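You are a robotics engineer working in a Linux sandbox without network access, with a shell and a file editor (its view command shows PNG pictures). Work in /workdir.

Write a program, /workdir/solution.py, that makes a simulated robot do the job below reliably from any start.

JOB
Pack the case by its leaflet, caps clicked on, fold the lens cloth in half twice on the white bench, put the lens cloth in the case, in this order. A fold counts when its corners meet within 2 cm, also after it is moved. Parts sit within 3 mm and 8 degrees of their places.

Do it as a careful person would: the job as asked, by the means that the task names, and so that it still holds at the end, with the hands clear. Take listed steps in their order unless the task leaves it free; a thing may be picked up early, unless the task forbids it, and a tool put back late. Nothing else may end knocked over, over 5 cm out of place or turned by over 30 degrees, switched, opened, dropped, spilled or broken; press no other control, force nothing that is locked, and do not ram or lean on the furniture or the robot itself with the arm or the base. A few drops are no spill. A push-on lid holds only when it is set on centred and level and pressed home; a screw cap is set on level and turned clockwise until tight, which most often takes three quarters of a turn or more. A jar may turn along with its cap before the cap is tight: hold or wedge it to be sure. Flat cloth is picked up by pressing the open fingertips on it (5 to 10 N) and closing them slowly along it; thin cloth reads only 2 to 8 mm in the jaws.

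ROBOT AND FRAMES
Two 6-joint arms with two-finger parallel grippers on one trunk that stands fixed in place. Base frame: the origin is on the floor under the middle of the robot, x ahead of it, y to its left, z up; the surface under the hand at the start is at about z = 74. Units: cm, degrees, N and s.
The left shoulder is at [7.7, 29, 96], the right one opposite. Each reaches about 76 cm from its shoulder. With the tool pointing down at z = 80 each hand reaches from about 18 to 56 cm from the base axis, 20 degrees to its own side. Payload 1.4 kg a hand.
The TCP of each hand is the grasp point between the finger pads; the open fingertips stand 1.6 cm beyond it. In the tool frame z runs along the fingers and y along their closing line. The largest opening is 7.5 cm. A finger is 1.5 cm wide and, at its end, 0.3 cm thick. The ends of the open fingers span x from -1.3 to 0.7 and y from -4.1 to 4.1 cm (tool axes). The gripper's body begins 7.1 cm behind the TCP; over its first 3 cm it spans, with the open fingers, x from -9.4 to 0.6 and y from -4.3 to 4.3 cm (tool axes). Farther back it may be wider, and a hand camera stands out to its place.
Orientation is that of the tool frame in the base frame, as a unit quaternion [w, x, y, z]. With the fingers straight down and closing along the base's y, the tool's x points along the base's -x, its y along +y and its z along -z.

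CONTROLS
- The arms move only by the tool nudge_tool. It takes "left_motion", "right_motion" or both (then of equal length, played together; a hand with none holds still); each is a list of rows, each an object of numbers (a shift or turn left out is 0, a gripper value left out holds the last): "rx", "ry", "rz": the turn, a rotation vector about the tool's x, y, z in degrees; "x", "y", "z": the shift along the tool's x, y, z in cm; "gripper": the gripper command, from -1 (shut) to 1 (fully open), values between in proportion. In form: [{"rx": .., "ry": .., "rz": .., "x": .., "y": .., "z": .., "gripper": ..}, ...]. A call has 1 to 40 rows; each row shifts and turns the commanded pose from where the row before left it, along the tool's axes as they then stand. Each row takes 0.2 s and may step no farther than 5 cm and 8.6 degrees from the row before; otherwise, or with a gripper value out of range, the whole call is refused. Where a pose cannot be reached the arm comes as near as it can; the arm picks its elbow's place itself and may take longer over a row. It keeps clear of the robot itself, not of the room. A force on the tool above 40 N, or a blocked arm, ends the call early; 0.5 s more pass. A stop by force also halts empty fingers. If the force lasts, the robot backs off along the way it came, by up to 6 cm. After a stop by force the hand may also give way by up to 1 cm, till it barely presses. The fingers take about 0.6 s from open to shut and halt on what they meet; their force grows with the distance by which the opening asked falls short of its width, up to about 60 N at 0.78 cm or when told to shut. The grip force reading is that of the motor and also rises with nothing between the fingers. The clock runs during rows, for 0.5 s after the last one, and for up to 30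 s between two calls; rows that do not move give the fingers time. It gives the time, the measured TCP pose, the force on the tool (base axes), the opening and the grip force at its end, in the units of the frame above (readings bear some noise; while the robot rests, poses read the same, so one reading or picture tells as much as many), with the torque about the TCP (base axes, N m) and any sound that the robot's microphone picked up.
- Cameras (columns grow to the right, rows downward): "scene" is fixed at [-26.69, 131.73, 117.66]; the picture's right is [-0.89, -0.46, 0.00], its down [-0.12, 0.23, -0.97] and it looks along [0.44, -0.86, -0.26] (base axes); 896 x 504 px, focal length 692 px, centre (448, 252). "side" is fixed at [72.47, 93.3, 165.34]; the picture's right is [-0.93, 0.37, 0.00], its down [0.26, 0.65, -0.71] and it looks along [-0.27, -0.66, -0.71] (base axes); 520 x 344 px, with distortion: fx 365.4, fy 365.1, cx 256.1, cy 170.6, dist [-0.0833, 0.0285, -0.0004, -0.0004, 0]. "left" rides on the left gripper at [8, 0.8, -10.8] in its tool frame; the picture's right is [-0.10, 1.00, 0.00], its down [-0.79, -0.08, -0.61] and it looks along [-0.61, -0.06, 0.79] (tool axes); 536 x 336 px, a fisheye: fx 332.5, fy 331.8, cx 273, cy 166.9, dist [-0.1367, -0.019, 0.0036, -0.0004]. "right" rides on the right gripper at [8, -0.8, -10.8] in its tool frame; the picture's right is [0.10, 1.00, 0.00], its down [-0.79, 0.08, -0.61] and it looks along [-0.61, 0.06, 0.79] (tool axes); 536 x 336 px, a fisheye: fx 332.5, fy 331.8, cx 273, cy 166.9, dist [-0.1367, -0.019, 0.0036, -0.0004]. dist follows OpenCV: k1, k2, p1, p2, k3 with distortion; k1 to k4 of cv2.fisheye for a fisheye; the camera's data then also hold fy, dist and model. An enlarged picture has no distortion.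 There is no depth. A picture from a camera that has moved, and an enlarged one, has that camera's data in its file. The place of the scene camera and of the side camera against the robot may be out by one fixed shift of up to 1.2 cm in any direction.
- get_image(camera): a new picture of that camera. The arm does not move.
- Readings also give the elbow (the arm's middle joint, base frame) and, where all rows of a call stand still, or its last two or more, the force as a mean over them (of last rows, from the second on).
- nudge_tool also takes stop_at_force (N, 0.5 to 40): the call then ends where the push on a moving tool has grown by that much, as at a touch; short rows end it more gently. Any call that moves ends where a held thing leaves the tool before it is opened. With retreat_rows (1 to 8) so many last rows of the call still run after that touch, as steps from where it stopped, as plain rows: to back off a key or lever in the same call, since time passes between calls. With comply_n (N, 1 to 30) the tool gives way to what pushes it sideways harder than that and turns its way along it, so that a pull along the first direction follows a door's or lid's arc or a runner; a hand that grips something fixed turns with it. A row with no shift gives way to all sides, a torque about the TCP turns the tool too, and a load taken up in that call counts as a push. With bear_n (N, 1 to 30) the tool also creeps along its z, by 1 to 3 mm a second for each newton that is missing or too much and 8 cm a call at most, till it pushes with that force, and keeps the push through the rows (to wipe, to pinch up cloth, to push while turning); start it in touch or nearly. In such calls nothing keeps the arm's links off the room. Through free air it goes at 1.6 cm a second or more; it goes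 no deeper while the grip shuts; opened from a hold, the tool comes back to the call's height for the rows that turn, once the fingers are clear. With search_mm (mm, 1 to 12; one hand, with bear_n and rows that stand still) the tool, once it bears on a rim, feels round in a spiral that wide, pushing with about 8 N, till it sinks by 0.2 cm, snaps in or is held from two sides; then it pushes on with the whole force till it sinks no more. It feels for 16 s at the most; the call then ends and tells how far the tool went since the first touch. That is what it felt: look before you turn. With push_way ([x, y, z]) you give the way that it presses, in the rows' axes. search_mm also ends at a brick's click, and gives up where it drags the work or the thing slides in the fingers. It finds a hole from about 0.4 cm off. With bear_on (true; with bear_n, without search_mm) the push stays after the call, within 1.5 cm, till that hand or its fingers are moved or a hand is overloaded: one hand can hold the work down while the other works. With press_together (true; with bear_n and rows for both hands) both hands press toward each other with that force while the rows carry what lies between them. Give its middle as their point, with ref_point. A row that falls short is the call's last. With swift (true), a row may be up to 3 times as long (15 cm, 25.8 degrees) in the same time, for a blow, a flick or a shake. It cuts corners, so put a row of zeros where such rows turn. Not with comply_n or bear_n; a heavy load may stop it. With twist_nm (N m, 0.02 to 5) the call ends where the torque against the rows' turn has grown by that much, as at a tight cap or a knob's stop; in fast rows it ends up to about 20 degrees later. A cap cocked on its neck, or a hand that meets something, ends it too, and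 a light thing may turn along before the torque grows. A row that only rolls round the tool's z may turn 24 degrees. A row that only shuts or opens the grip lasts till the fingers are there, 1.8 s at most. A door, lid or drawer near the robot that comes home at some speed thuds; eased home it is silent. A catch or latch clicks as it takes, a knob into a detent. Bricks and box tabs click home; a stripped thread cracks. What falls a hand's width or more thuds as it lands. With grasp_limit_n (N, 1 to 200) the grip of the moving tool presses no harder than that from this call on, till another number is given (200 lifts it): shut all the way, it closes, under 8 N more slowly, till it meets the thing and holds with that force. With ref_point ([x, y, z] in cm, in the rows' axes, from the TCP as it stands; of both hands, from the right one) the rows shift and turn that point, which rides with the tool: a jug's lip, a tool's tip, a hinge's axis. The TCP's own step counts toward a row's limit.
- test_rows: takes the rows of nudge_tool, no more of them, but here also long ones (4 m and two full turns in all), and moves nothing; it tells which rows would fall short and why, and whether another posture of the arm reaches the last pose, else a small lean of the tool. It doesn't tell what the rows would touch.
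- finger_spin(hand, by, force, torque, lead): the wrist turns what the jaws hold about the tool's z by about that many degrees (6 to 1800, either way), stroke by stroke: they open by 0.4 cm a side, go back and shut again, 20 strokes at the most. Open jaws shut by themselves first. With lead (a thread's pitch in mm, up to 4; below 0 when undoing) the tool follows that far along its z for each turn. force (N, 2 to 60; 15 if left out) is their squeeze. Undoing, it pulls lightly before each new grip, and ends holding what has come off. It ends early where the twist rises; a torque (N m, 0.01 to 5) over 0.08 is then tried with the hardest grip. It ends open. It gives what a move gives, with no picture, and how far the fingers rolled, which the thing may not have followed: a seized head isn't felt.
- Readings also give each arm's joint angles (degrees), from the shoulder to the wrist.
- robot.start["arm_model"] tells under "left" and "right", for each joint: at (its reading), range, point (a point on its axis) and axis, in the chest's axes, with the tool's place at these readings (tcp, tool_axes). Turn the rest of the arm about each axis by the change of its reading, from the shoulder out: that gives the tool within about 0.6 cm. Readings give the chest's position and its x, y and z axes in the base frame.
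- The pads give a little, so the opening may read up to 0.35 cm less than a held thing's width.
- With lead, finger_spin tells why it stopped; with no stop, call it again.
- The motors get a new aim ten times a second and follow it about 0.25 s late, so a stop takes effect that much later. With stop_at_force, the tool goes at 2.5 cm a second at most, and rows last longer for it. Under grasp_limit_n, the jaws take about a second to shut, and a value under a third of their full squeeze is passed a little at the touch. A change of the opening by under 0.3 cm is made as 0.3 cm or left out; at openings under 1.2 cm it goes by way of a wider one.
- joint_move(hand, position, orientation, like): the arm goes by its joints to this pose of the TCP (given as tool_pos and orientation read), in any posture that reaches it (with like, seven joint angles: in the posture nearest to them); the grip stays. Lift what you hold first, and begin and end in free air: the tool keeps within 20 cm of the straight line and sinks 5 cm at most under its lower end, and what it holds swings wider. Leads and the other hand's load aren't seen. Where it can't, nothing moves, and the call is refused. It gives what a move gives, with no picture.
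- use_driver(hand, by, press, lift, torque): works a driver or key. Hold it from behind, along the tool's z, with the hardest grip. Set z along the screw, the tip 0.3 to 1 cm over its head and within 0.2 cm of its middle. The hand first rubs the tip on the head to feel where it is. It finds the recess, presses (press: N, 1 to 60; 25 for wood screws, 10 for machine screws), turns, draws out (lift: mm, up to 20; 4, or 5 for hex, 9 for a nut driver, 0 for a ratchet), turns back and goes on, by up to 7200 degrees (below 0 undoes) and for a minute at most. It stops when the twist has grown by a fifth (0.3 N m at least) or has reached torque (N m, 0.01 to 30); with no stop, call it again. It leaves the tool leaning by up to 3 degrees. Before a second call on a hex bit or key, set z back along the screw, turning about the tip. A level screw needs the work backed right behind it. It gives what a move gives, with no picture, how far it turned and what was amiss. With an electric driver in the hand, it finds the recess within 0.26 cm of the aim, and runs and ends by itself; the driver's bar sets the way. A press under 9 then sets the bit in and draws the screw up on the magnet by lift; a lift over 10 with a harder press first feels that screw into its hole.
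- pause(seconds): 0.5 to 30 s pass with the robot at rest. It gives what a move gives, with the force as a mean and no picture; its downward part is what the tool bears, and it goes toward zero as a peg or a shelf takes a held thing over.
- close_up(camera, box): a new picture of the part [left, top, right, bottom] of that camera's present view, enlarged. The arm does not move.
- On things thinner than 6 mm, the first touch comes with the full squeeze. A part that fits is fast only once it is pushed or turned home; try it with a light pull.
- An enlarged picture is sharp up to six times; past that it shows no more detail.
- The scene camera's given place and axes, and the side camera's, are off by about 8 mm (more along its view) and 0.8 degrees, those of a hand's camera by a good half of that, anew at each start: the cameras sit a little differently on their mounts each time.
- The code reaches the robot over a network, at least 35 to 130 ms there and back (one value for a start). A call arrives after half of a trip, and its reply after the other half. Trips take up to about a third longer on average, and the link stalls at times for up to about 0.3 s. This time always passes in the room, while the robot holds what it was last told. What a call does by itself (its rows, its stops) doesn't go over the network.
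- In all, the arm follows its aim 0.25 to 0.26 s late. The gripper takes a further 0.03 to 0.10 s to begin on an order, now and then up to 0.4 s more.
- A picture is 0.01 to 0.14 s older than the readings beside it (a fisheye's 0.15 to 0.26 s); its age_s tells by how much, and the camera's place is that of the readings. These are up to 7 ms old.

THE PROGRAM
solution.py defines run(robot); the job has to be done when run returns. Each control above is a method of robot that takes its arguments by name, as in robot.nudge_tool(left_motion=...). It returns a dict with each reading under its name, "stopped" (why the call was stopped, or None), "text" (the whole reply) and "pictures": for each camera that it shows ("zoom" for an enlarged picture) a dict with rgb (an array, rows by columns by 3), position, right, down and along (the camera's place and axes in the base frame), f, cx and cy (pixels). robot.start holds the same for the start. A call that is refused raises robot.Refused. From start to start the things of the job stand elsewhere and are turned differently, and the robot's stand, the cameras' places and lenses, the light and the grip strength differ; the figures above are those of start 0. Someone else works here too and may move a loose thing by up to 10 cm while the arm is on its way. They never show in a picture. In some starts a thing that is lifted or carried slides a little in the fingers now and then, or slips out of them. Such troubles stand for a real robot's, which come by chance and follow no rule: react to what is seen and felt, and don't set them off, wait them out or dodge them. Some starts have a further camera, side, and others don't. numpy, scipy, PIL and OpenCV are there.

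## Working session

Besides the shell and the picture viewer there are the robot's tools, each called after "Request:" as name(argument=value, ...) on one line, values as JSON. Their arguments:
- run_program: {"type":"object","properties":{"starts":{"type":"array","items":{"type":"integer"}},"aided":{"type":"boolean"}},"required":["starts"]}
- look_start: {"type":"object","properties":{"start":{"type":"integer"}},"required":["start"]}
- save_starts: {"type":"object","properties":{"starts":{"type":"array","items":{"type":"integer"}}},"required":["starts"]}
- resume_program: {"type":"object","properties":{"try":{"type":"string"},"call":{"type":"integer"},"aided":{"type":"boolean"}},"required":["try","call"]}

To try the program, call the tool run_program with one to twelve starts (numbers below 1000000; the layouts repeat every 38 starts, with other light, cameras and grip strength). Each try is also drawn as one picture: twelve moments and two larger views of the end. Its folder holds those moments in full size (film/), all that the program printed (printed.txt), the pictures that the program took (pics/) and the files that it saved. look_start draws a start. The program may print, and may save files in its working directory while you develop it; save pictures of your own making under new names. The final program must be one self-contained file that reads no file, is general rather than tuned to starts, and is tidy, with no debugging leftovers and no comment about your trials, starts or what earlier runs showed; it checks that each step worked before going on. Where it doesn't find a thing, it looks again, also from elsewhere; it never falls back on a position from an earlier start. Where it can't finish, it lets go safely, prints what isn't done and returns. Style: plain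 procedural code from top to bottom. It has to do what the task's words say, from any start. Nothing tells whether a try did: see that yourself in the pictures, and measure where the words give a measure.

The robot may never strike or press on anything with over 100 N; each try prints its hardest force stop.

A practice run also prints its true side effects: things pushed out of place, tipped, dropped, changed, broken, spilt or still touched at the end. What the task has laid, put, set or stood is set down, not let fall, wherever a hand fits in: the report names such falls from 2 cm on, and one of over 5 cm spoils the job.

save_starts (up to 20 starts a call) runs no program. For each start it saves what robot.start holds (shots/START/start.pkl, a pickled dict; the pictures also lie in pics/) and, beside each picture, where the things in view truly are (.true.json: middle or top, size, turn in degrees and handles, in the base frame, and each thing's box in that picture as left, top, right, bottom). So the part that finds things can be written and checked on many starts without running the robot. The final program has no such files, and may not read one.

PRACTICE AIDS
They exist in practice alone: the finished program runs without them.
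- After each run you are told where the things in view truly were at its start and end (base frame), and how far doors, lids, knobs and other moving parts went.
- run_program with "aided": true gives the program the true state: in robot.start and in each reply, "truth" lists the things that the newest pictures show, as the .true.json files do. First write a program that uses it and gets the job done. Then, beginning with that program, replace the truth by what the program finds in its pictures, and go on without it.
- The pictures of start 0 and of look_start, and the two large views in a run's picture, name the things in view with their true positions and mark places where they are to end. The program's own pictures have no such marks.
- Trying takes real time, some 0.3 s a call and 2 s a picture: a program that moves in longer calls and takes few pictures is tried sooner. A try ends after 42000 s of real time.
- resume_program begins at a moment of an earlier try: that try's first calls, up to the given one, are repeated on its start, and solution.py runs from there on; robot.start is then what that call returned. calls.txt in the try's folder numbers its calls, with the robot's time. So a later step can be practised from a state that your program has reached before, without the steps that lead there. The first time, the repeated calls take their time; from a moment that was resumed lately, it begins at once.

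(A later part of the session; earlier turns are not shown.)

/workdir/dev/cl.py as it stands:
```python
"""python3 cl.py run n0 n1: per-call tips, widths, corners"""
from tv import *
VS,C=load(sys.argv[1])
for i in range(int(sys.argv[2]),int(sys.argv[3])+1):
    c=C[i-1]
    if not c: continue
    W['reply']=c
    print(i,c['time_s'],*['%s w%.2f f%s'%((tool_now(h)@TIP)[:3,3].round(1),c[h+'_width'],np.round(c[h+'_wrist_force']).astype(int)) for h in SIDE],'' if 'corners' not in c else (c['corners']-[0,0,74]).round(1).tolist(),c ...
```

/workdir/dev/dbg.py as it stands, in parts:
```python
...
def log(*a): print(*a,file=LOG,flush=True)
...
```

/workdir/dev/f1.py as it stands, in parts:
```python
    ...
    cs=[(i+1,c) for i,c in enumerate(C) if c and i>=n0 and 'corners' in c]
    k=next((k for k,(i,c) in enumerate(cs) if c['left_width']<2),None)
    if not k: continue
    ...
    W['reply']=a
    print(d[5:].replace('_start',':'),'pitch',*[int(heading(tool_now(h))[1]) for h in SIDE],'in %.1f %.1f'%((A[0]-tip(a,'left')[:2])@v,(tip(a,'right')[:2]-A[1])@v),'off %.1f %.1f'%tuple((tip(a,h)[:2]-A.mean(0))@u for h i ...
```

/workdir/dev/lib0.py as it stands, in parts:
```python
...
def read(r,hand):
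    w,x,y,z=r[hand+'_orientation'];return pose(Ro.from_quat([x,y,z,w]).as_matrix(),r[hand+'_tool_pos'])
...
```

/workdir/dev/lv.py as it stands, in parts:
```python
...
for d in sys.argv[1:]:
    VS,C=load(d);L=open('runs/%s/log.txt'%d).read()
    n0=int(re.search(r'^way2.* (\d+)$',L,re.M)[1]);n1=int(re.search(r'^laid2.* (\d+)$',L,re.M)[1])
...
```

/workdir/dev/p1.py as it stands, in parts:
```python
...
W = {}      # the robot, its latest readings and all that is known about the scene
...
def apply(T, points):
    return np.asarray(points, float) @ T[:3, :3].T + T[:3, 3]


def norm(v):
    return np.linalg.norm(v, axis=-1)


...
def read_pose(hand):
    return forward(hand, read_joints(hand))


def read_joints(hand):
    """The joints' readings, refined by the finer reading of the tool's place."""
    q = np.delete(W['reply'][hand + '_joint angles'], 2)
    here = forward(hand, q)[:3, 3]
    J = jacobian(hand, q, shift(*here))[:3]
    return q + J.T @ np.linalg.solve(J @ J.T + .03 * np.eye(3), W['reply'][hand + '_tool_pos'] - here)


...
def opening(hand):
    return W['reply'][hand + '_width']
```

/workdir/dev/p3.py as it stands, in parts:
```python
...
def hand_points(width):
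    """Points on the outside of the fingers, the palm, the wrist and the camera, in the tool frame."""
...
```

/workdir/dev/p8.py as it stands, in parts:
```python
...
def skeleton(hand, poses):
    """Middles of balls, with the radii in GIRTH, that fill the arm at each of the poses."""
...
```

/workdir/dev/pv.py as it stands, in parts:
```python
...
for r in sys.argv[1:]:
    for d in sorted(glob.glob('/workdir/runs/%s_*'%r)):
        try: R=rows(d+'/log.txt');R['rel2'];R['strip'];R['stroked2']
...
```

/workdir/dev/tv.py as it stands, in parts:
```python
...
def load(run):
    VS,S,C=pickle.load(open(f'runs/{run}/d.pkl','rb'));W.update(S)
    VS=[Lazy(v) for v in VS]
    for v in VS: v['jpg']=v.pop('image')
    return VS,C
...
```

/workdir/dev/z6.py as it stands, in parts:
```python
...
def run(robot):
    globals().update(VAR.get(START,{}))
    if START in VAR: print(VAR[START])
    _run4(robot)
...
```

View /workdir/v/a.png

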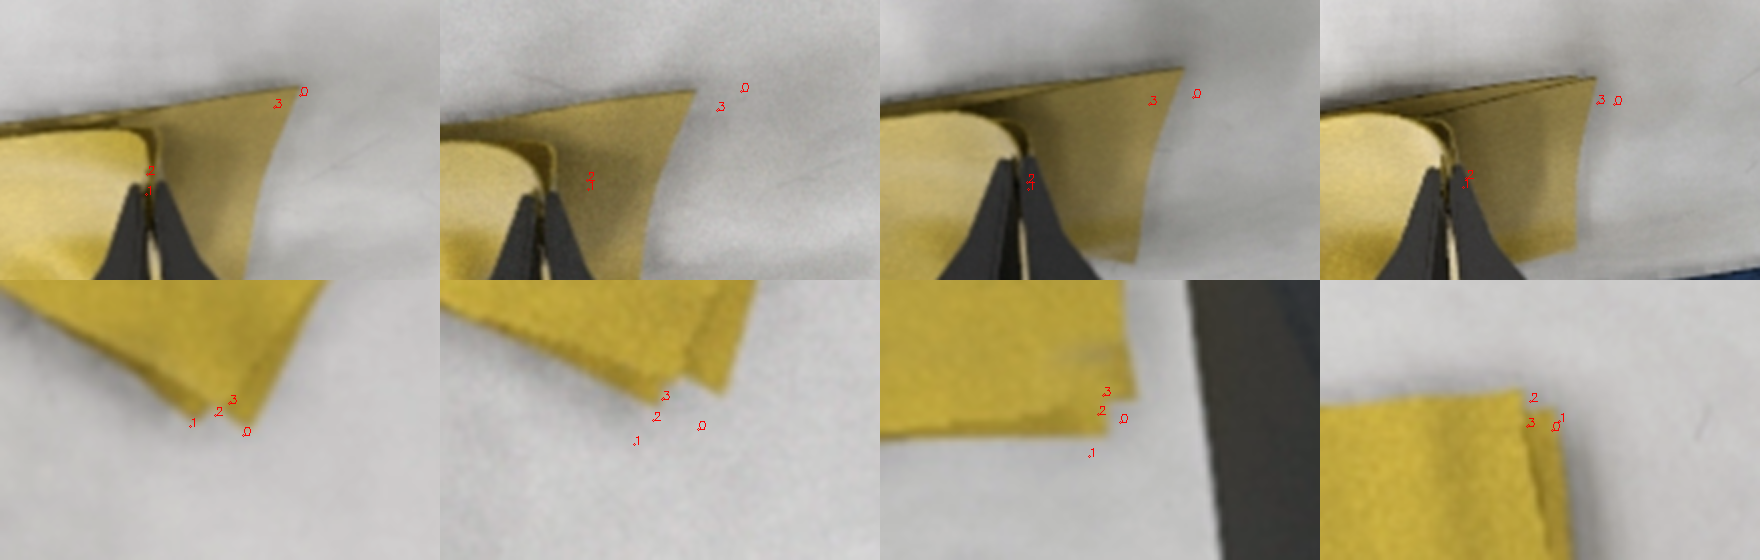

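```bash
cd /workdir; cat > dev/stops.py <<'E'
"""lists stops and refusals: python3 stops.py run.."""
from tv import *
import glob,re
for r in sys.argv[1:]:
  for d in sorted(glob.glob('runs/%s_*'%r)):
    try: VS,C=load(d[5:]);L=open(d+'/log.txt').read()
    except Exception: continue
    st=[(int(n),s) for s,n in re.findall(r'STAGE (\w+) call (\d+)',L)]
    for i,c in enumerate(C):
        if c and c['stopped']:
            p=next(c for c in C[i-1::-1] if c)
            print(d[5:].replace('_start',':'),i+1,([s for n,s in st if n<=i] or ['PACK'])[-1],'w %.2f>%.2f %.2f>%.2f'%(p['left_width'],c['left_width'],p['right_width'],c['right_width']),c['stopped'][:110])
E
python3 dev/stops.py 094 095 096 097
```

```text
096:2020 88 PACK w 7.49>7.49 4.39>0.04 stopped in row 8 (right hand): the held thing left the tool; the commanded pose is now the measured one
096:2020 104 PACK w 7.49>7.49 6.59>0.00 stopped in row 2 (right hand): the held thing left the tool; the commanded pose is now the measured one
096:2020 451 PACK w 7.49>7.49 3.31>0.00 stopped in row 6 (right hand): the held thing left the tool; the commanded pose is now the measured one
096:2021 464 FLAT w 4.00>1.22 4.28>1.24 stopped in row 9 (right hand): the held thing left the tool; the commanded pose is now the measured one
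096:2040 476 STRIP w 4.65>4.65 4.65>4.65 stopped in row 3 (left hand): the force on the tool passed its limit at 40 N (the readings are from after the 
096:2040 579 PACKET w 7.49>7.49 6.02>4.34 stopped in row 6 (right hand): the held thing left the tool; the commanded pose is now the measured one
096:2041 489 FLAT w 3.99>2.05 4.29>1.98 stopped in row 7 (right hand): the held thing left the tool; the commanded pose is now the measured one
096:2045 605 STRIP w 3.41>1.94 3.43>3.43 stopped in row 4 (left hand): the held thing left the tool; the commanded pose is now the measured one
097:2056 101 STRIP w 0.27>0.21 0.36>0.36 stopped in row 4 (left hand): the held thing left the tool; the commanded pose is now the measured one
097:2063 95 STRIP w 4.71>4.68 4.68>4.68 stopped in row 2 (left hand): the force on the tool passed its limit at 40 N (the readings are from after the 
097:2063 101 STRIP w 1.43>0.22 1.58>0.19 stopped in row 2 (left hand): the held thing left the tool; the commanded pose is now the measured one
097:2094 52 FLAT w 4.29>2.77 4.22>2.77 stopped in row 8 (left hand): the held thing left the tool; the commanded pose is now the measured one
```

```bash
cd /workdir; cat dev/dbg.py | head -90
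```

```text
import pickle,os,time,traceback,inspect,sys
np.set_printoptions(precision=2,suppress=True,linewidth=180)
LOG=open('log.txt','w');VIEWS=[];CALLS=[]
def log(*a): print(*a,file=LOG,flush=True)
def begin(robot):
    W.update({'robot':robot,'reply':robot.start,'scene':{},'offset':{h:np.zeros(6) for h in SIDE},'drift':{h:np.zeros(3) for h in SIDE},'mount':{h:np.eye(4) for h in SIDE},'command':{},'sag':{h:np.zeros(6) for h in SIDE},'squeeze':{h:200 for h in SIDE},'heard':'','whites':{h:[] for h in SIDE},'open view':{},'active':None,'lost':{},'missed':[],'clicked':set(),'cloth':[],'front':20})
def pack_view(v):
    v={k:a for k,a in v.items() if k not in('free','hulls')};v['image']=cv2.imencode('.jpg',(v['image']*v['white']).round().astype(np.uint8),[cv2.IMWRITE_JPEG_QUALITY,96,cv2.IMWRITE_JPEG_SAMPLING_FACTOR,cv2.IMWRITE_JPEG_SAMPLING_FACTOR_444])[1];return v
def who(k=2): return sys._getframe(k).f_code.co_name
_make_view=make_view
def make_view(*a):
    v=_make_view(*a);v['id']=len(VIEWS);v['scene']=dict(W['scene']);v['n']=len(CALLS);VIEWS.append(pack_view(v));CALLS.append(None);return v
_call=call
def call(tool_name,**a):
    r=_call(tool_name,**a);CALLS.append({k:v for k,v in r.items() if k not in('pictures','truth')})
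    extra=[l for l in r['text'].split('\n') if l.strip() and not l.startswith(('left_','right_','chest','time_s','left joints allow','right joints allow','stops so far'))]
    if r['stopped'] or extra: log('   !',len(CALLS),r['stopped'],' '.join(extra)[:200])
    return r
def dump():
    pickle.dump((VIEWS,{k:W[k] for k in W if k in('scene','offset','mount','drift','cloth','front','whites','clicked','lost','sag')},CALLS),open('d.pkl','wb'))
```

```bash
cd /workdir; python3 dev/cl.py 096_start2040 468 482 | cut -c1-110; python3 dev/cl.py 097_start2063 88 99 | cut -c1-110; grep -n '!' runs/096_start2040/log.txt | cut -c1-330 | tail -12; grep -n '!' runs/096_start2043/log.txt | cut -c1-330 | tail -22;  sed -n 470,480p runs/096_start2040/calls.txt | cut -c1-200
```

```text
468 620.9 [25.3 15.7 79.9] w3.95 f[0 1 3] [30.   2.3 78. ] w3.95 f[0 1 2] [[52.0, 23.5, 0.2], [25.5, 13.9, 0.2
470 621.7 [25.8 13.7 77.8] w3.95 f[1 2 2] [30.   2.3 78. ] w3.95 f[1 0 2] [[52.0, 23.5, 0.2], [25.5, 13.9, 0.2
471 622.9 [25.8 13.7 77.8] w3.95 f[1 1 2] [29.7  2.  74.7] w4.65 f[ 0 -2  3] [[52.0, 23.5, 0.2], [25.5, 13.9, 
472 624.1 [25.8 13.7 77.8] w3.95 f[1 2 3] [29.6  2.  74.3] w4.69 f[ 2 -2  7] [[52.0, 23.5, 0.2], [25.5, 13.9, 
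473 625.5 [25.8 13.7 77.8] w3.95 f[1 1 2] [29.6  1.8 74.3] w4.65 f[-1 -1 10] [[52.0, 23.5, 0.2], [25.5, 13.9, 
474 626.6 [26.3 13.3 74.6] w4.65 f[1 1 4] [29.6  1.8 74.3] w4.65 f[-2 -1  9] [[52.0, 23.5, 0.2], [25.5, 13.9, 
475 627.4 [26.5 13.3 74.8] w4.65 f[ 0 -1 -4] [29.6  1.8 74.3] w4.65 f[-2 -2  8] [[52.0, 23.5, 0.2], [25.5, 13.
476 628.5 [26.5 13.2 74.4] w4.65 f[-1  2  3] [29.8  2.1 74.5] w4.65 f[0 0 0] [[52.0, 23.5, 0.2], [25.5, 13.9, 
477 629.3 [26.5 13.2 74.4] w4.65 f[-1  1  2] [29.8  2.1 74.5] w4.65 f[0 0 0] [[52.0, 23.5, 0.2], [25.5, 13.9, 
478 630.6 [26.4 13.2 74.3] w4.65 f[-1  2  9] [29.8  2.1 74.5] w4.65 f[0 0 1] [[52.0, 23.5, 0.2], [25.5, 13.9, 
479 633.2 [27.9 14.1 74.1] w1.54 f[-6  1 12] [32.2  2.9 74.8] w1.57 f[-4 -2  1] [[51.9, 23.6, 0.2], [27.6, 14.
480 634.6 [27.9 14.1 74.1] w1.54 f[-6  1 12] [32.5  3.6 75.7] w1.57 f[ 0  0 -2] [[51.9, 23.6, 0.2], [27.6, 14.
481 635.9 [27.9 13.9 74.2] w1.57 f[-1  2  6] [32.5  3.6 75.6] w1.57 f[ 0  0 -2] [[51.9, 23.6, 0.2], [27.6, 14.
482 637.1 [28.1 13.9 74.3] w0.28 f[1 0 3] [32.8  3.9 75.9] w0.03 f[2 3 0] [[51.9, 23.6, 0.2], [28.4, 14.5, 0.4
88 222.3 [25.7 24.4 79.7] w4.00 f[-3 -3  1] [30.1 10.8 78.1] w4.00 f[-1  0  2] [[53.6, 29.5, 0.2], [26.4, 22.0
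90 223.2 [26.8 22.5 77.7] w4.00 f[2 2 2] [30.1 10.8 78.1] w4.00 f[1 0 3] [[53.6, 29.5, 0.2], [26.4, 22.0, 0.2]
91 224.4 [26.8 22.5 77.7] w4.00 f[1 2 2] [30.2 11.2 74.7] w4.68 f[0 0 2] [[53.6, 29.5, 0.2], [26.4, 22.0, 0.2]
92 225.6 [26.8 22.5 77.7] w4.00 f[0 1 2] [30.2 11.2 74.5] w4.68 f[-2 -6  8] [[53.6, 29.5, 0.2], [26.4, 22.0, 0
93 226.9 [26.8 22.5 77.7] w4.00 f[1 2 1] [30.2 11.  74.4] w4.68 f[1 1 8] [[53.6, 29.5, 0.2], [26.4, 22.0, 0.2]
94 228.1 [27.4 22.3 74.6] w4.71 f[1 2 4] [30.2 11.  74.4] w4.68 f[1 1 9] [[53.6, 29.5, 0.2], [26.4, 22.0, 0.2]
95 229.2 [27.3 22.4 74. ] w4.68 f[0 0 2] [30.4 11.2 74.7] w4.68 f[ 0 -1  0] [[53.6, 29.5, 0.2], [26.4, 22.0, 0
96 230.0 [27.3 22.4 74. ] w4.68 f[0 0 3] [30.4 11.2 74.7] w4.68 f[0 0 0] [[53.6, 29.5, 0.2], [26.4, 22.0, 0.2]
97 231.4 [27.3 22.5 74. ] w4.68 f[ 2 -2  4] [30.4 11.2 74.7] w4.68 f[0 0 0] [[53.6, 29.5, 0.2], [26.4, 22.0, 0
98 234.0 [28.7 22.9 73.8] w1.43 f[-6 -1 14] [32.9 11.9 74.9] w1.58 f[-4 -3  0] [[53.3, 29.6, 0.2], [28.3, 22.4
99 235.3 [28.7 22.9 73.8] w1.43 f[-4  0 14] [33.5 13.1 76.2] w1.58 f[ 1  2 -2] [[53.3, 29.6, 0.2], [28.2, 22.4
65:   ! 328 None heard: snap
76:   ! 370 None heard: snap
88:   ! 410 None heard: snap
108:   ! 476 stopped in row 3 (left hand): the force on the tool passed its limit at 40 N (the readings are from after the stop); the commanded pose is now the measured one stopped in row 3 (left hand): the force on the tool passed its limit at 40 N (the readings are from after the stop); the commanded pose is now the measured o
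134:   ! 552 None left hand out of reach, approached as far as the arm can: row 10 (row 10: the arm would meet the robot's body; short by 0.3 cm and 0.0 degrees)
136:   ! 554 None left hand out of reach, approached as far as the arm can: row 3 (row 3: the arm would meet the robot's body; short by 0.4 cm and 2.0 degrees)
144:   ! 579 stopped in row 6 (right hand): the held thing left the tool; the commanded pose is now the measured one stopped in row 6 (right hand): the held thing left the tool; the commanded pose is now the measured one
73:   ! 366 None heard: snap
84:   ! 417 None heard: snap
97:   ! 458 None heard: snap
112:   ! 498 None right hand out of reach, approached as far as the arm can: row 5 (row 5: the arm would meet the robot's body; short by 0.4 cm and 0.0 degrees)
113:   ! 502 None right hand out of reach, approached as far as the arm can: row 1 (row 1: the arm would meet the robot's body; short by 0.8 cm and 0.0 degrees)
114:   ! 505 None right hand out of reach, approached as far as the arm can: row 1 (row 1: the arm would meet the robot's body; short by 4.0 cm and 0.0 degrees)
115:   ! 509 None left hand out of reach, approached as far as the arm can: row 1 (row 1: the arm would meet the other arm; short by 0.4 cm and 4.0 degrees)
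116:   ! 512 None left hand out of reach, approached as far as the arm can: row 1 (row 1: the arm would meet the other arm; short by 0.7 cm and 7.0 degrees)
117:   ! 515 None left hand out of reach, approached as far as the arm can: row 1 (row 1: the arm would meet the other arm; short by 0.4 cm and 4.0 degrees)
118:   ! 518 None left hand out of reach, approached as far as the arm can: row 1 (row 1: the arm would meet the other arm; short by 0.4 cm and 4.0 degrees)
119:   ! 521 None left hand out of reach, approached as far as the arm can: row 1 (row 1: the arm would meet the other arm; short by 0.4 cm and 4.0 degrees)
120:   ! 524 None left hand out of reach, approached as far as the arm can: row 1 (row 1: the arm would meet the other arm; short by 0.4 cm and 4.0 degrees)
121:   ! 527 None left hand out of reach, approached as far as the arm can: row 1 (row 1: the arm would meet the other arm; short by 0.4 cm and 4.0 degrees)
123:   ! 531 None right hand out of reach, approached as far as the arm can: row 1 (row 1: the arm would meet the robot's body; short by 1.2 cm and 0.0 degrees)
124:   ! 533 None right hand out of reach, approached as far as the arm can: row 1 (row 1: the arm would meet the robot's body; short by 3.9 cm and 0.0 degrees)
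470 605.0 s get_image
471 609.6 s nudge_tool
472 615.2 s nudge_tool
473 615.3 s get_image
474 616.2 s nudge_tool
475 620.9 s nudge_tool
476 620.9 s get_image
477 621.7 s nudge_tool
478 622.9 s nudge_tool
479 624.1 s nudge_tool
480 625.5 s nudge_tool
```

```bash
cd /workdir; cat > dev/bc.py <<'E'
"""configurations at which the body was in the way"""
from tv import *
import glob,re
for d in sorted(glob.glob('runs/0[5-9]*_*')+glob.glob('runs/1*_*')):
    try: L=open(d+'/log.txt').read()
    except Exception: continue
    ms=re.findall(r"! (\d+) None (\w+) hand out of reach.*?\((row \d+: the arm would meet the robot's body.*?)\)",L)
    if not ms: continue
    try: VS,C=load(d[5:])
    except Exception: continue
    for n,h,t in ms[:4]:
        c=C[int(n)-1];W['reply']=c
        T=read_pose(h);S=skeleton(h,T[None])[0]
        print(d[5:].replace('_start',':'),n,h,read_joints(h).round(),'tcp',T[:3,3].round(),'elb',S[2].round(),'j4',S[7].round(),'wr',S[8].round(),'cam',apply(T,[8,0,-10.8]).round(),t.replace("the arm would meet the robot's body; ",'').replace(' degrees',''))
E
python3 dev/bc.py | cut -c1-230 | tail -40
```

```text
078:52 408 right [  3. -50. 163.  19. 106.  13.] tcp [ 27. -32.  90.] elb [-12. -31. 113.] j4 [ 13. -30. 109.] wr [ 18. -29. 104.] cam [ 15. -28.  91.] row 4: short by 0.3 cm and 0.0
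078:52 410 right [  3. -50. 163.  19. 106.  13.] tcp [ 27. -32.  90.] elb [-12. -31. 113.] j4 [ 13. -30. 109.] wr [ 18. -29. 104.] cam [ 15. -28.  91.] row 1: short by 2.6 cm and 2.0
080:64 962 right [ 26.  21. 138. -16. 105.  20.] tcp [ 40. -16.  78.] elb [ 16. -25. 121.] j4 [ 29. -19. 100.] wr [ 33. -17.  94.] cam [ 27. -17.  81.] row 3: short by 0.4 cm and 1.0
080:64 964 right [ 26.  21. 138. -16. 105.  20.] tcp [ 40. -16.  78.] elb [ 16. -25. 121.] j4 [ 29. -19. 100.] wr [ 33. -17.  94.] cam [ 27. -17.  82.] row 6: short by 2.1 cm and 4.0
080:64 966 right [ 26.  21. 138. -16. 105.  20.] tcp [ 40. -16.  78.] elb [ 16. -25. 121.] j4 [ 29. -19. 100.] wr [ 33. -17.  94.] cam [ 27. -17.  82.] row 5: short by 1.5 cm and 3.0
090:1030 209 left [ 29.  15. 173. -44.  55. -41.] tcp [21. 13. 76.] elb [ 14.  26. 122.] j4 [16. 24. 97.] wr [20. 22. 90.] cam [19. 26. 77.] row 6: short by 0.9 cm and 0.0
090:1030 211 left [ 35.  -2. 173. -31.  61. -36.] tcp [22. 12. 79.] elb [  7.  29. 122.] j4 [15. 24. 99.] wr [19. 21. 93.] cam [19. 25. 80.] row 4: short by 1.1 cm and 0.0
090:1030 237 left [ 33.  16. 173. -46.  59. -38.] tcp [22. 13. 76.] elb [ 14.  25. 121.] j4 [15. 24. 96.] wr [19. 21. 90.] cam [19. 26. 77.] row 6: short by 0.4 cm and 0.0
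090:1030 239 left [ 33.  14. 173. -44.  59. -37.] tcp [21. 12. 76.] elb [ 13.  25. 122.] j4 [15. 24. 97.] wr [19. 21. 91.] cam [19. 26. 78.] row 1: short by 0.5 cm and 0.0
090:1031 397 right [ 21. -18. 146.  32.  72.  -6.] tcp [ 23. -18.  87.] elb [  0. -32. 121.] j4 [ 22. -24. 111.] wr [ 24. -23. 103.] cam [ 15. -26.  94.] row 11: short by 2.0 cm and 1.0
090:1031 493 right [ 19. -18. 147.  33.  71. -10.] tcp [ 23. -19.  87.] elb [  0. -32. 121.] j4 [ 22. -24. 110.] wr [ 24. -24. 103.] cam [ 15. -27.  94.] row 11: short by 1.9 cm and 1.0
090:1037 213 left [ 47.  16. 156. -16.  67. -37.] tcp [20.  9. 75.] elb [ 12.  23. 121.] j4 [19. 16. 98.] wr [21. 14. 91.] cam [20. 21. 80.] row 7: short by 0.8 cm and 1.0
090:1037 215 left [ 47.  16. 156. -16.  67. -37.] tcp [20.  9. 75.] elb [ 12.  23. 121.] j4 [19. 16. 98.] wr [21. 14. 91.] cam [20. 22. 80.] row 1: short by 1.9 cm and 3.0
090:1037 217 left [ 46.  16. 156. -17.  69. -37.] tcp [21.  9. 75.] elb [ 12.  23. 121.] j4 [19. 16. 98.] wr [21. 14. 91.] cam [21. 22. 80.] row 1: short by 2.2 cm and 3.0
090:1056 448 left [ 54.  22. 144. -21.  89.   1.] tcp [26.  2. 76.] elb [ 13.  20. 120.] j4 [20. 11. 98.] wr [22.  7. 92.] cam [18. 12. 80.] row 9: short by 1.0 cm and 1.0
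090:1056 478 left [ 55.  23. 143. -21.  89.   2.] tcp [26.  2. 76.] elb [ 13.  20. 120.] j4 [20. 10. 98.] wr [22.  7. 92.] cam [18. 12. 80.] row 9: short by 0.4 cm and 0.0
090:1056 480 left [ 55.  16. 142. -14.  89.   3.] tcp [25.  2. 79.] elb [ 11.  22. 121.] j4 [ 20.  10. 101.] wr [22.  7. 95.] cam [18. 12. 83.] row 4: short by 0.4 cm and 0.0
090:1056 523 left [ 55.  31. 112.  25.  96.  36.] tcp [27. -1. 79.] elb [ 15.  17. 119.] j4 [ 26.   1. 103.] wr [27. -0. 96.] cam [17.  3. 87.] row 1: short by 0.7 cm and 1.0
096:2031 311 left [ 73.  46.  70.  34.  82. -17.] tcp [ 21. -22.  86.] elb [ 12.  10. 114.] j4 [ 20. -13. 109.] wr [ 21. -17. 102.] cam [21. -9. 91.] row 29: short by 1.7 cm and 0.0
096:2031 315 left [ 73.  54.  59.  37.  82. -16.] tcp [ 21. -24.  84.] elb [ 13.   8. 112.] j4 [ 20. -16. 107.] wr [ 21. -20. 101.] cam [ 21. -12.  90.] row 9: short by 1.2 cm and 0.0
096:2031 317 left [ 73.  54.  60.  37.  82. -16.] tcp [ 21. -24.  84.] elb [ 13.   8. 112.] j4 [ 20. -16. 107.] wr [ 21. -20. 101.] cam [ 21. -12.  89.] row 1: short by 3.2 cm and 2.0
096:2031 319 left [ 73.  54.  60.  36.  82. -16.] tcp [ 21. -24.  84.] elb [ 13.   8. 112.] j4 [ 20. -16. 107.] wr [ 21. -20. 101.] cam [ 21. -12.  89.] row 1: short by 3.3 cm and 2.0
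096:2040 552 left [ 64.  37. 105.  22.  71. -59.] tcp [23. -9. 77.] elb [ 14.  14. 117.] j4 [ 22.  -4. 102.] wr [23. -6. 94.] cam [29.  1. 84.] row 10: short by 0.3 cm and 0.0
096:2040 554 left [ 65.  37. 107.  14.  65. -54.] tcp [ 21. -11.  78.] elb [ 14.  14. 117.] j4 [ 22.  -4. 101.] wr [23. -6. 94.] cam [28. -1. 83.] row 3: short by 0.4 cm and 2.0
096:2043 498 right [ 54.  42. 123. -36.  85.  65.] tcp [30. 13. 77.] elb [ 18. -14. 116.] j4 [25. -4. 94.] wr [28.  0. 89.] cam [19.  8. 82.] row 5: short by 0.4 cm and 0.0
096:2043 502 right [ 54.  41. 124. -36.  85.  66.] tcp [31. 13. 78.] elb [ 18. -14. 116.] j4 [25. -5. 94.] wr [28.  0. 89.] cam [19.  8. 82.] row 1: short by 0.8 cm and 0.0
096:2043 505 right [ 54.  41. 123. -39.  84.  66.] tcp [31. 14. 79.] elb [ 17. -14. 116.] j4 [25. -4. 94.] wr [28.  1. 90.] cam [19.  8. 83.] row 1: short by 4.0 cm and 0.0
096:2043 531 right [ 54.  41. 123. -39.  84.  66.] tcp [31. 14. 79.] elb [ 17. -14. 116.] j4 [25. -4. 94.] wr [28.  1. 90.] cam [19.  8. 83.] row 1: short by 1.2 cm and 0.0
097:2056 66 right [ 55.  36. 115. -24.  75.  53.] tcp [29. 17. 83.] elb [ 16. -15. 117.] j4 [26. -1. 99.] wr [29.  3. 94.] cam [19.  8. 86.] row 2: short by 1.2 cm and 1.0
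097:2056 69 right [ 55.  36. 116. -26.  76.  53.] tcp [29. 16. 83.] elb [ 16. -15. 117.] j4 [26. -2. 98.] wr [29.  3. 94.] cam [19.  8. 86.] row 1: short by 0.8 cm and 1.0
097:2063 67 right [ 55.  30. 124. -29.  83.  56.] tcp [29. 14. 84.] elb [ 15. -18. 119.] j4 [ 24.  -4. 100.] wr [27.  1. 95.] cam [18.  7. 87.] row 3: short by 0.6 cm and 0.0
097:2063 70 right [ 55.  30. 124. -29.  83.  55.] tcp [29. 14. 84.] elb [ 15. -18. 119.] j4 [ 24.  -4. 100.] wr [27.  1. 95.] cam [18.  7. 87.] row 1: short by 1.9 cm and 1.0
097:2063 73 right [ 55.  30. 124. -29.  83.  55.] tcp [29. 14. 84.] elb [ 15. -18. 119.] j4 [ 24.  -4. 100.] wr [27.  1. 95.] cam [18.  7. 87.] row 1: short by 2.4 cm and 4.0
097:2094 69 right [ 56.  42. 129. -49.  97.  65.] tcp [32. 12. 78.] elb [ 17. -14. 116.] j4 [22. -6. 92.] wr [26. -0. 88.] cam [19.  8. 80.] row 1: short by 0.5 cm and 1.0
097:2101 68 right [ 51.  33. 128. -33.  78.  54.] tcp [30. 11. 81.] elb [ 16. -17. 118.] j4 [25. -7. 97.] wr [29. -2. 92.] cam [19.  4. 84.] row 3: short by 1.3 cm and 3.0
097:2101 71 right [ 51.  33. 128. -34.  78.  54.] tcp [30. 11. 81.] elb [ 16. -17. 118.] j4 [25. -7. 97.] wr [28. -2. 92.] cam [19.  4. 84.] row 1: short by 1.4 cm and 2.0
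097:2158 72 right [ 50.  36. 131. -39.  81.  54.] tcp [31.  9. 79.] elb [ 17. -17. 117.] j4 [24. -8. 95.] wr [28. -3. 90.] cam [19.  3. 82.] row 5: short by 0.7 cm and 0.0
```

View /workdir/start0/pics/000_scene.png

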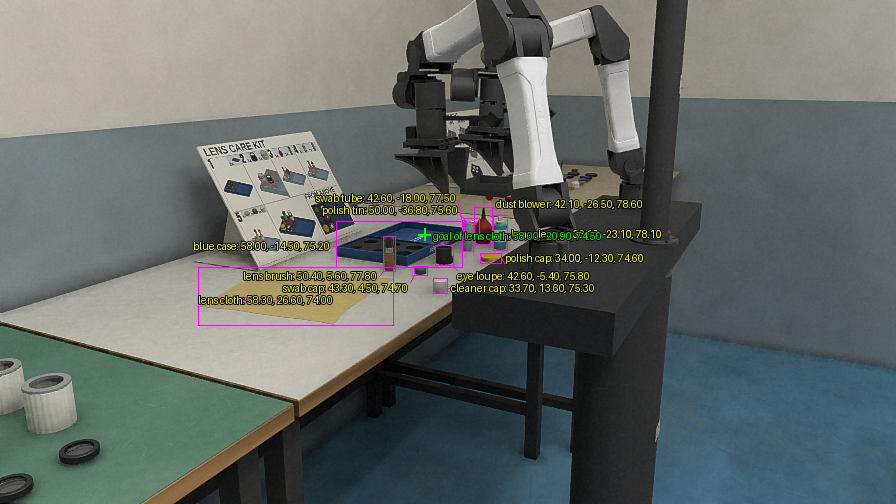

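```bash
cd /workdir; cat > dev/bc2.py <<'E'
from tv import *
import glob,re
out=[]
for d in sorted(glob.glob('runs/0[5-9]*_*')+glob.glob('runs/1*_*')):
    try: L=open(d+'/log.txt').read()
    except Exception: continue
    ms=re.findall(r"! (\d+) None (\w+) hand out of reach.*?\((row \d+: the arm would meet the robot's body.*?)\)",L)
    if not ms: continue
    try: VS,C=load(d[5:])
    except Exception: continue
    last=None
    for n,h,t in ms:
        W['reply']=C[int(n)-1];T=read_pose(h)
        if last is not None and norm(T[:3,3]-last)<1: continue
        last=T[:3,3];H=hand_points(opening(h));P=apply(T,H)
        e=np.c_[P[:,0]-14,P[:,2]-84];dist=norm(np.maximum(e,0))+np.minimum(e.max(1),0);k=dist.argmin()
        col=np.hypot(P[:,0]-6,abs(P[:,1])-30)
        print(d[5:].replace('_start',':'),n,h,'beam %.1f'%dist[k],P[k].round(1),H[k].round(1),'col %.1f'%col.min())
E
python3 dev/bc2.py
```

```text
078:52 408 right beam 4.5 [ 13.9 -27.4  88.5] [ 10.2   0.8 -10.2] col 3.9
080:64 962 right beam 10.2 [ 24.2 -14.4  81.8] [ 10.2   2.3 -13. ] col 21.3
090:1030 209 left beam 1.6 [15.6 20.2 82.2] [  0.7  -4.5 -10.1] col 8.6
090:1030 211 left beam 1.5 [15.3 19.  84.9] [  0.7  -4.5 -10.1] col 8.0
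090:1030 237 left beam 1.4 [15.4 19.5 82. ] [  0.7  -4.5 -10.1] col 8.4
090:1031 397 right beam 7.3 [ 20.9 -14.5  86.5] [0.7 4.1 1.6] col 6.7
090:1037 213 left beam 2.0 [16.  13.2 80.6] [ 0.7 -4.5 -7.1] col 13.3
090:1056 448 left beam 0.5 [14.5 13.6 80.8] [ 10.2  -2.3 -13. ] col 18.2
090:1056 480 left beam 0.1 [14.1 13.1 83.5] [ 10.2  -2.3 -13. ] col 18.4
090:1056 523 left beam 2.2 [14.3  1.5 86.1] [ 10.2  -2.3 -10.2] col 25.6
090:1056 557 left beam 1.9 [14.5  4.  85.8] [ 10.2  -2.3 -10.2] col 23.3
090:1056 567 left beam 1.9 [14.2  2.6 85.9] [ 10.2  -0.8 -10.2] col 25.7
090:1056 595 left beam 1.8 [14.   4.  85.8] [ 10.2  -0.8 -10.2] col 24.3
090:1056 599 left beam 1.9 [14.3  4.4 85.9] [ 10.2  -2.3 -10.2] col 22.9
090:1056 609 left beam 1.9 [14.1  2.7 85.9] [ 10.2  -0.8 -10.2] col 25.6
090:1056 637 left beam 1.8 [14.2  3.8 85.8] [ 10.2  -0.8 -10.2] col 24.5
090:1056 641 left beam 1.8 [14.4  4.4 85.7] [ 10.2  -2.3 -10.2] col 22.9
090:1056 651 left beam 1.6 [13.4  1.1 85.6] [ 10.2  -2.3 -10.2] col 25.7
090:1056 679 left beam 1.9 [14.2  3.9 85.9] [ 10.2  -0.8 -10.2] col 24.4
090:1056 683 left beam 1.8 [14.5  4.3 85.8] [ 10.2  -2.3 -10.2] col 23.0
090:1056 693 left beam 1.7 [13.3  1.2 85.7] [ 10.2  -2.3 -10.2] col 25.6
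090:1056 721 left beam 1.8 [14.2  4.  85.8] [ 10.2  -0.8 -10.2] col 24.3
090:1056 725 left beam 1.9 [14.4  4.4 85.9] [ 10.2  -2.3 -10.2] col 22.9
090:1056 735 left beam 1.9 [14.   2.5 85.9] [ 10.2  -0.8 -10.2] col 25.7
090:1056 763 left beam 1.9 [14.2  3.9 85.9] [ 10.2  -0.8 -10.2] col 24.4
090:1056 767 left beam 1.8 [14.4  4.5 85.8] [ 10.2  -2.3 -10.2] col 22.8
090:1056 777 left beam 1.9 [13.9  2.7 85.9] [ 10.2  -0.8 -10.2] col 25.6
090:1056 805 left beam 2.0 [14.3  4.  86. ] [ 10.2  -0.8 -10.2] col 24.4
090:1056 809 left beam 1.9 [14.4  4.5 85.9] [ 10.2  -2.3 -10.2] col 22.8
090:1056 819 left beam 2.1 [14.1  2.6 86.1] [ 10.2  -0.8 -10.2] col 25.6
090:1056 847 left beam 2.0 [14.3  3.9 85.9] [ 10.2  -0.8 -10.2] col 24.5
090:1056 851 left beam 1.9 [14.5  4.4 85.9] [ 10.2  -2.3 -10.2] col 22.9
090:1056 855 left beam 1.5 [14.3  4.3 85.5] [ 10.2  -0.8 -10.2] col 24.0
090:1056 861 left beam 1.6 [13.2  0.8 85.6] [ 10.2  -2.3 -10.2] col 25.9
090:1056 889 left beam 1.9 [14.3  3.9 85.9] [ 10.2  -0.8 -10.2] col 24.4
090:1056 893 left beam 1.8 [14.5  4.5 85.8] [ 10.2  -2.3 -10.2] col 22.9
090:1056 897 left beam 1.5 [14.3  4.7 85.5] [ 10.2  -0.8 -10.2] col 23.8
090:1056 903 left beam 1.8 [13.4  1.1 85.8] [ 10.2  -2.3 -10.2] col 25.7
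090:1056 931 left beam 1.8 [14.3  4.1 85.7] [ 10.2  -0.8 -10.2] col 24.3
090:1056 935 left beam 1.8 [14.4  4.7 85.7] [ 10.2  -2.3 -10.2] col 22.6
090:1056 939 left beam 1.5 [14.3  4.8 85.5] [ 10.2  -0.8 -10.2] col 23.6
096:2031 311 left beam 3.5 [ 17.3 -21.2  85.2] [ 0.7 -4.   0.3] col 10.0
096:2031 315 left beam 3.1 [ 17.  -23.4  84.4] [ 0.7 -4.2 -0.5] col 9.3
096:2031 660 left beam 3.7 [16.2  7.  87. ] [-7.4 -4.5 -7.1] col 21.6
096:2031 662 left beam 3.5 [15.7  5.3 87. ] [-7.4 -4.5 -7.1] col 21.9
096:2040 552 left beam 3.4 [16.2 -8.8 86.6] [-7.4 -4.5 -7.1] col 21.4
096:2040 554 left beam 3.4 [16.5 -9.1 86.3] [-5.4 -4.5 -7.1] col 19.8
096:2043 498 right beam 2.1 [16.1  7.2 83.3] [ 10.2   0.8 -13. ] col 22.8
096:2043 505 right beam 2.1 [16.1  7.8 84.3] [ 10.2   0.8 -13. ] col 22.3
097:2056 66 right beam 3.3 [17.   5.1 85.3] [ 10.2  -2.3 -13. ] col 22.4
097:2063 67 right beam 2.6 [16.   3.7 85.7] [ 10.2  -2.3 -13. ] col 23.4
097:2094 69 right beam 1.8 [15.8  9.3 82.1] [ 10.2   2.3 -13. ] col 22.1
097:2101 68 right beam 2.5 [16.5  1.7 84.4] [ 10.2  -0.8 -13. ] col 26.4
097:2158 72 right beam 2.0 [16.   3.4 84.2] [ 10.2   2.3 -13. ] col 26.4
```

```bash
cd /workdir; cat runs/096_start2024/printed.txt | cut -c1-400; grep -vE '^(review|   !.*snap)' runs/096_start2024/log.txt | cut -c1-190 | tail -48
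```

```text
Not done: packing the case, folding the cloth, putting the cloth in the case, as the swab tube does not get into its place.
PACK [('swab tube', [-26.6, -28.2], -2.6, 90), ('tin cap', [-16.2, -20.4], -2.9, 0), ('swab cap', [-26.2, -3.2], -6.5, 0), ('cleaner cap', [-31.0, 13.7], -6.7, 0)]
  search swab tube 0.31 0.56 36 [-0.9  0.4 -0.  70.1 -0.2 76.8]
  search swab tube 0.56 0.38 68 [ 0.   0.   1.  65.8  1.8 75.7]
  search swab tube 0.31 0.56 36 [-0.9  0.4 -0.  70.1 -0.2 76.8]
  search swab tube 0.56 0.38 68 [ 0.   0.   1.  65.8  1.8 75.7]
  search swab tube 0.31 0.56 36 [-0.9  0.4 -0.  70.1 -0.2 76.8]
  search swab tube 0.7 0.51 209 [  0.    0.    1.   43.4 -27.1  73.7]
557 757.7 PLAN swab tube left pitch 54.0 z 5.6 [-60.  54.] [-20.  54.] 
  fit v203 0.35 344 [-0.24  0.04 -0.11]
  fit v203 0.32 346 [ 0.25 -0.02 -0.32]
  TROUBLE <run_path>.Trouble: the swab tube was not taken
  search swab tube 0.58 0.32 127 [  0.   -0.    1.   32.5 -37.6  74. ]
  search swab tube 0.37 0.32 383 [ -0.   -0.    1.   41.8 -25.2  74.2]
  search swab tube 0.54 0.26 72 [ 0.  -0.   1.  59.5 -1.  75.8]
  search swab tube 0.54 0.17 66 [ 0.   0.   1.  65.7  2.  75.8]
  search swab tube 0.54 0.17 66 [ 0.   0.   1.  65.7  2.  75.8]
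  search swab tube 0.54 0.56 68 [  0.   -0.    1.   43.5 -26.6  74. ]
584 847.9 PLAN swab tube left pitch 54.0 z 5.6 [-60.  54.] [-20.  54.] 
  fit v213 0.29 367 [ 0.19 -0.21  0.05]
  fit v213 0.29 360 [-0.27 -0.25  0.61]
  TROUBLE <run_path>.Trouble: the swab tube was not taken
  search swab tube 0.75 0.4 183 [ -0.   -0.    1.   43.2 -27.5  73.9]
595 880.1 PLAN swab tube left pitch 54.0 z 5.6 [-60.  54.] [-20.  54.] 
  fit v217 0.32 342 [-0.25  0.31 -0.09]
  fit v217 0.34 341 [-0.19  0.39 -0.26]
  TROUBLE <run_path>.Trouble: the swab tube was not taken
  search swab tube 0.39 0.16 170 [ -0.   -0.    1.   34.1 -37.2  74.1]
  search swab tube 0.34 0.24 491 [  0.    0.    1.   32.4 -33.4  73.9]
  search swab tube 0.54 0.24 136 [ 0.   0.   1.  54.  -0.5 75.8]
  search swab tube 0.57 0.3 66 [ 0.   0.   1.  65.3  2.2 75.7]
  search swab tube 0.31 0.5 26 [-0.9  0.4 -0.  69.4  0.1 76.9]
  search swab tube 0.57 0.3 66 [ 0.   0.   1.  65.3  2.2 75.7]
  search swab tube 0.31 0.5 26 [-0.9  0.4 -0.  69.4  0.1 76.9]
  search swab tube 0.57 0.3 66 [ 0.   0.   1.  65.3  2.2 75.7]
  search swab tube 0.31 0.5 26 [-0.9  0.4 -0.  69.4  0.1 76.9]
  search swab tube 0.7 0.42 209 [ -0.    0.    1.   43.5 -27.   73.7]
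625 989.8 PLAN swab tube left pitch 54.0 z 5.6 [-60.  54.] [-20.  54.] 
  fit v228 0.33 339 [-0.22  0.06 -0.07]
  fit v228 0.32 337 [-0.12  0.1  -0.18]
  TROUBLE <run_path>.Trouble: the swab tube was not taken
  search swab tube 0.72 0.39 236 [ -0.   -0.    1.   43.3 -27.6  74.2]
637 1026.2 PLAN swab tube left pitch 54.0 z 5.6 [-60.  54.] [-20.  54.] 
  fit v232 0.24 357 [-0.04  0.38 -0.01]
  fit v232 0.39 343 [ 0.09  0.27 -0.65]
  TROUBLE <run_path>.Trouble: the swab tube was not taken
  TROUBLE <run_path>.Trouble: the swab tube does not get into its place
END 644 1046.5 1450
PACK [('swab tube', [-26.6, -28.2], -2.6, 90), ('tin cap', [-16.2, -20.4], -2.9, 0), ('swab cap', [-26.2, -3.2], -6.5, 0), ('cleaner cap', [-31.0, 13.7], -6.7, 0)]
end     u [-30.1 -28.3   0.   -1.7] v [26.8 -1.2  0.  28.1] z [0.1 0.1 0.4 0.1] max 40.3 w 4.59 7.48 [-37.5 -38.4  11.6] 644
```

```bash
cd /workdir; cat runs/096_start2020/printed.txt | cut -c1-400; grep -nE 'TROUBLE|trouble|!|MOVE|move|found|again' runs/096_start2020/log.txt | cut -c1-170 | head -60
```

```text
Not done: packing the case, folding the cloth, putting the cloth in the case, as the cleaner does not get into its place.
PACK [('cleaner', [-4.4, 18.7], -2.9, 90), ('swab tube', [-23.8, -25.1], -0.4, 0), ('tin cap', [-11.5, -9.8], -2.9, 0), ('swab cap', [-30.0, -4.9], -6.5, 0), ('cleaner cap', [-27.3, 11.2], -6.7, 0)]
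15:   ! 88 stopped in row 8 (right hand): the held thing left the tool; the commanded pose is now the measured one stopped in row 8 (right hand): the held thing left the 
16:  MOVED 88 tin cap [ 47.  -13.1  74.6] [ 46.2 -12.4  74.6] 0 send follow
17:  TROUBLE <run_path>.Trouble: the right hand met something on its way
24:   ! 104 stopped in row 2 (right hand): the held thing left the tool; the commanded pose is now the measured one stopped in row 2 (right hand): the held thing left the
25:  MOVED 104 loupe [56.7 -8.3 76.3] [57.5 -8.4 76.3] 0 send set_fingers
26:  MOVED 104 case [ 62.9 -14.6  75.2] [ 64.  -14.6  75.2] 0 send set_fingers
27:  TROUBLE <run_path>.Trouble: the tin was not taken
87:  MOVED 393 blower [63.7 -8.2 78.9] [64.  -8.8 79.2] 8 send rub
89:  MOVED 396 blower [64.  -8.8 79.2] [63.7 -8.3 79.1] 1 send settle
98:  TROUBLE <run_path>.Trouble: the cleaner does not go in
104:   ! 451 stopped in row 6 (right hand): the held thing left the tool; the commanded pose is now the measured one stopped in row 6 (right hand): the held thing left th
105:  TROUBLE <run_path>.Trouble: the right hand met something on its way
113:  TROUBLE <run_path>.Trouble: the cleaner is not to be found
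121:  TROUBLE <run_path>.Trouble: the cleaner is not to be found
129:  TROUBLE <run_path>.Trouble: the cleaner is not to be found
137:  TROUBLE <run_path>.Trouble: the cleaner is not to be found
138:  TROUBLE <run_path>.Trouble: the cleaner does not get into its place
```

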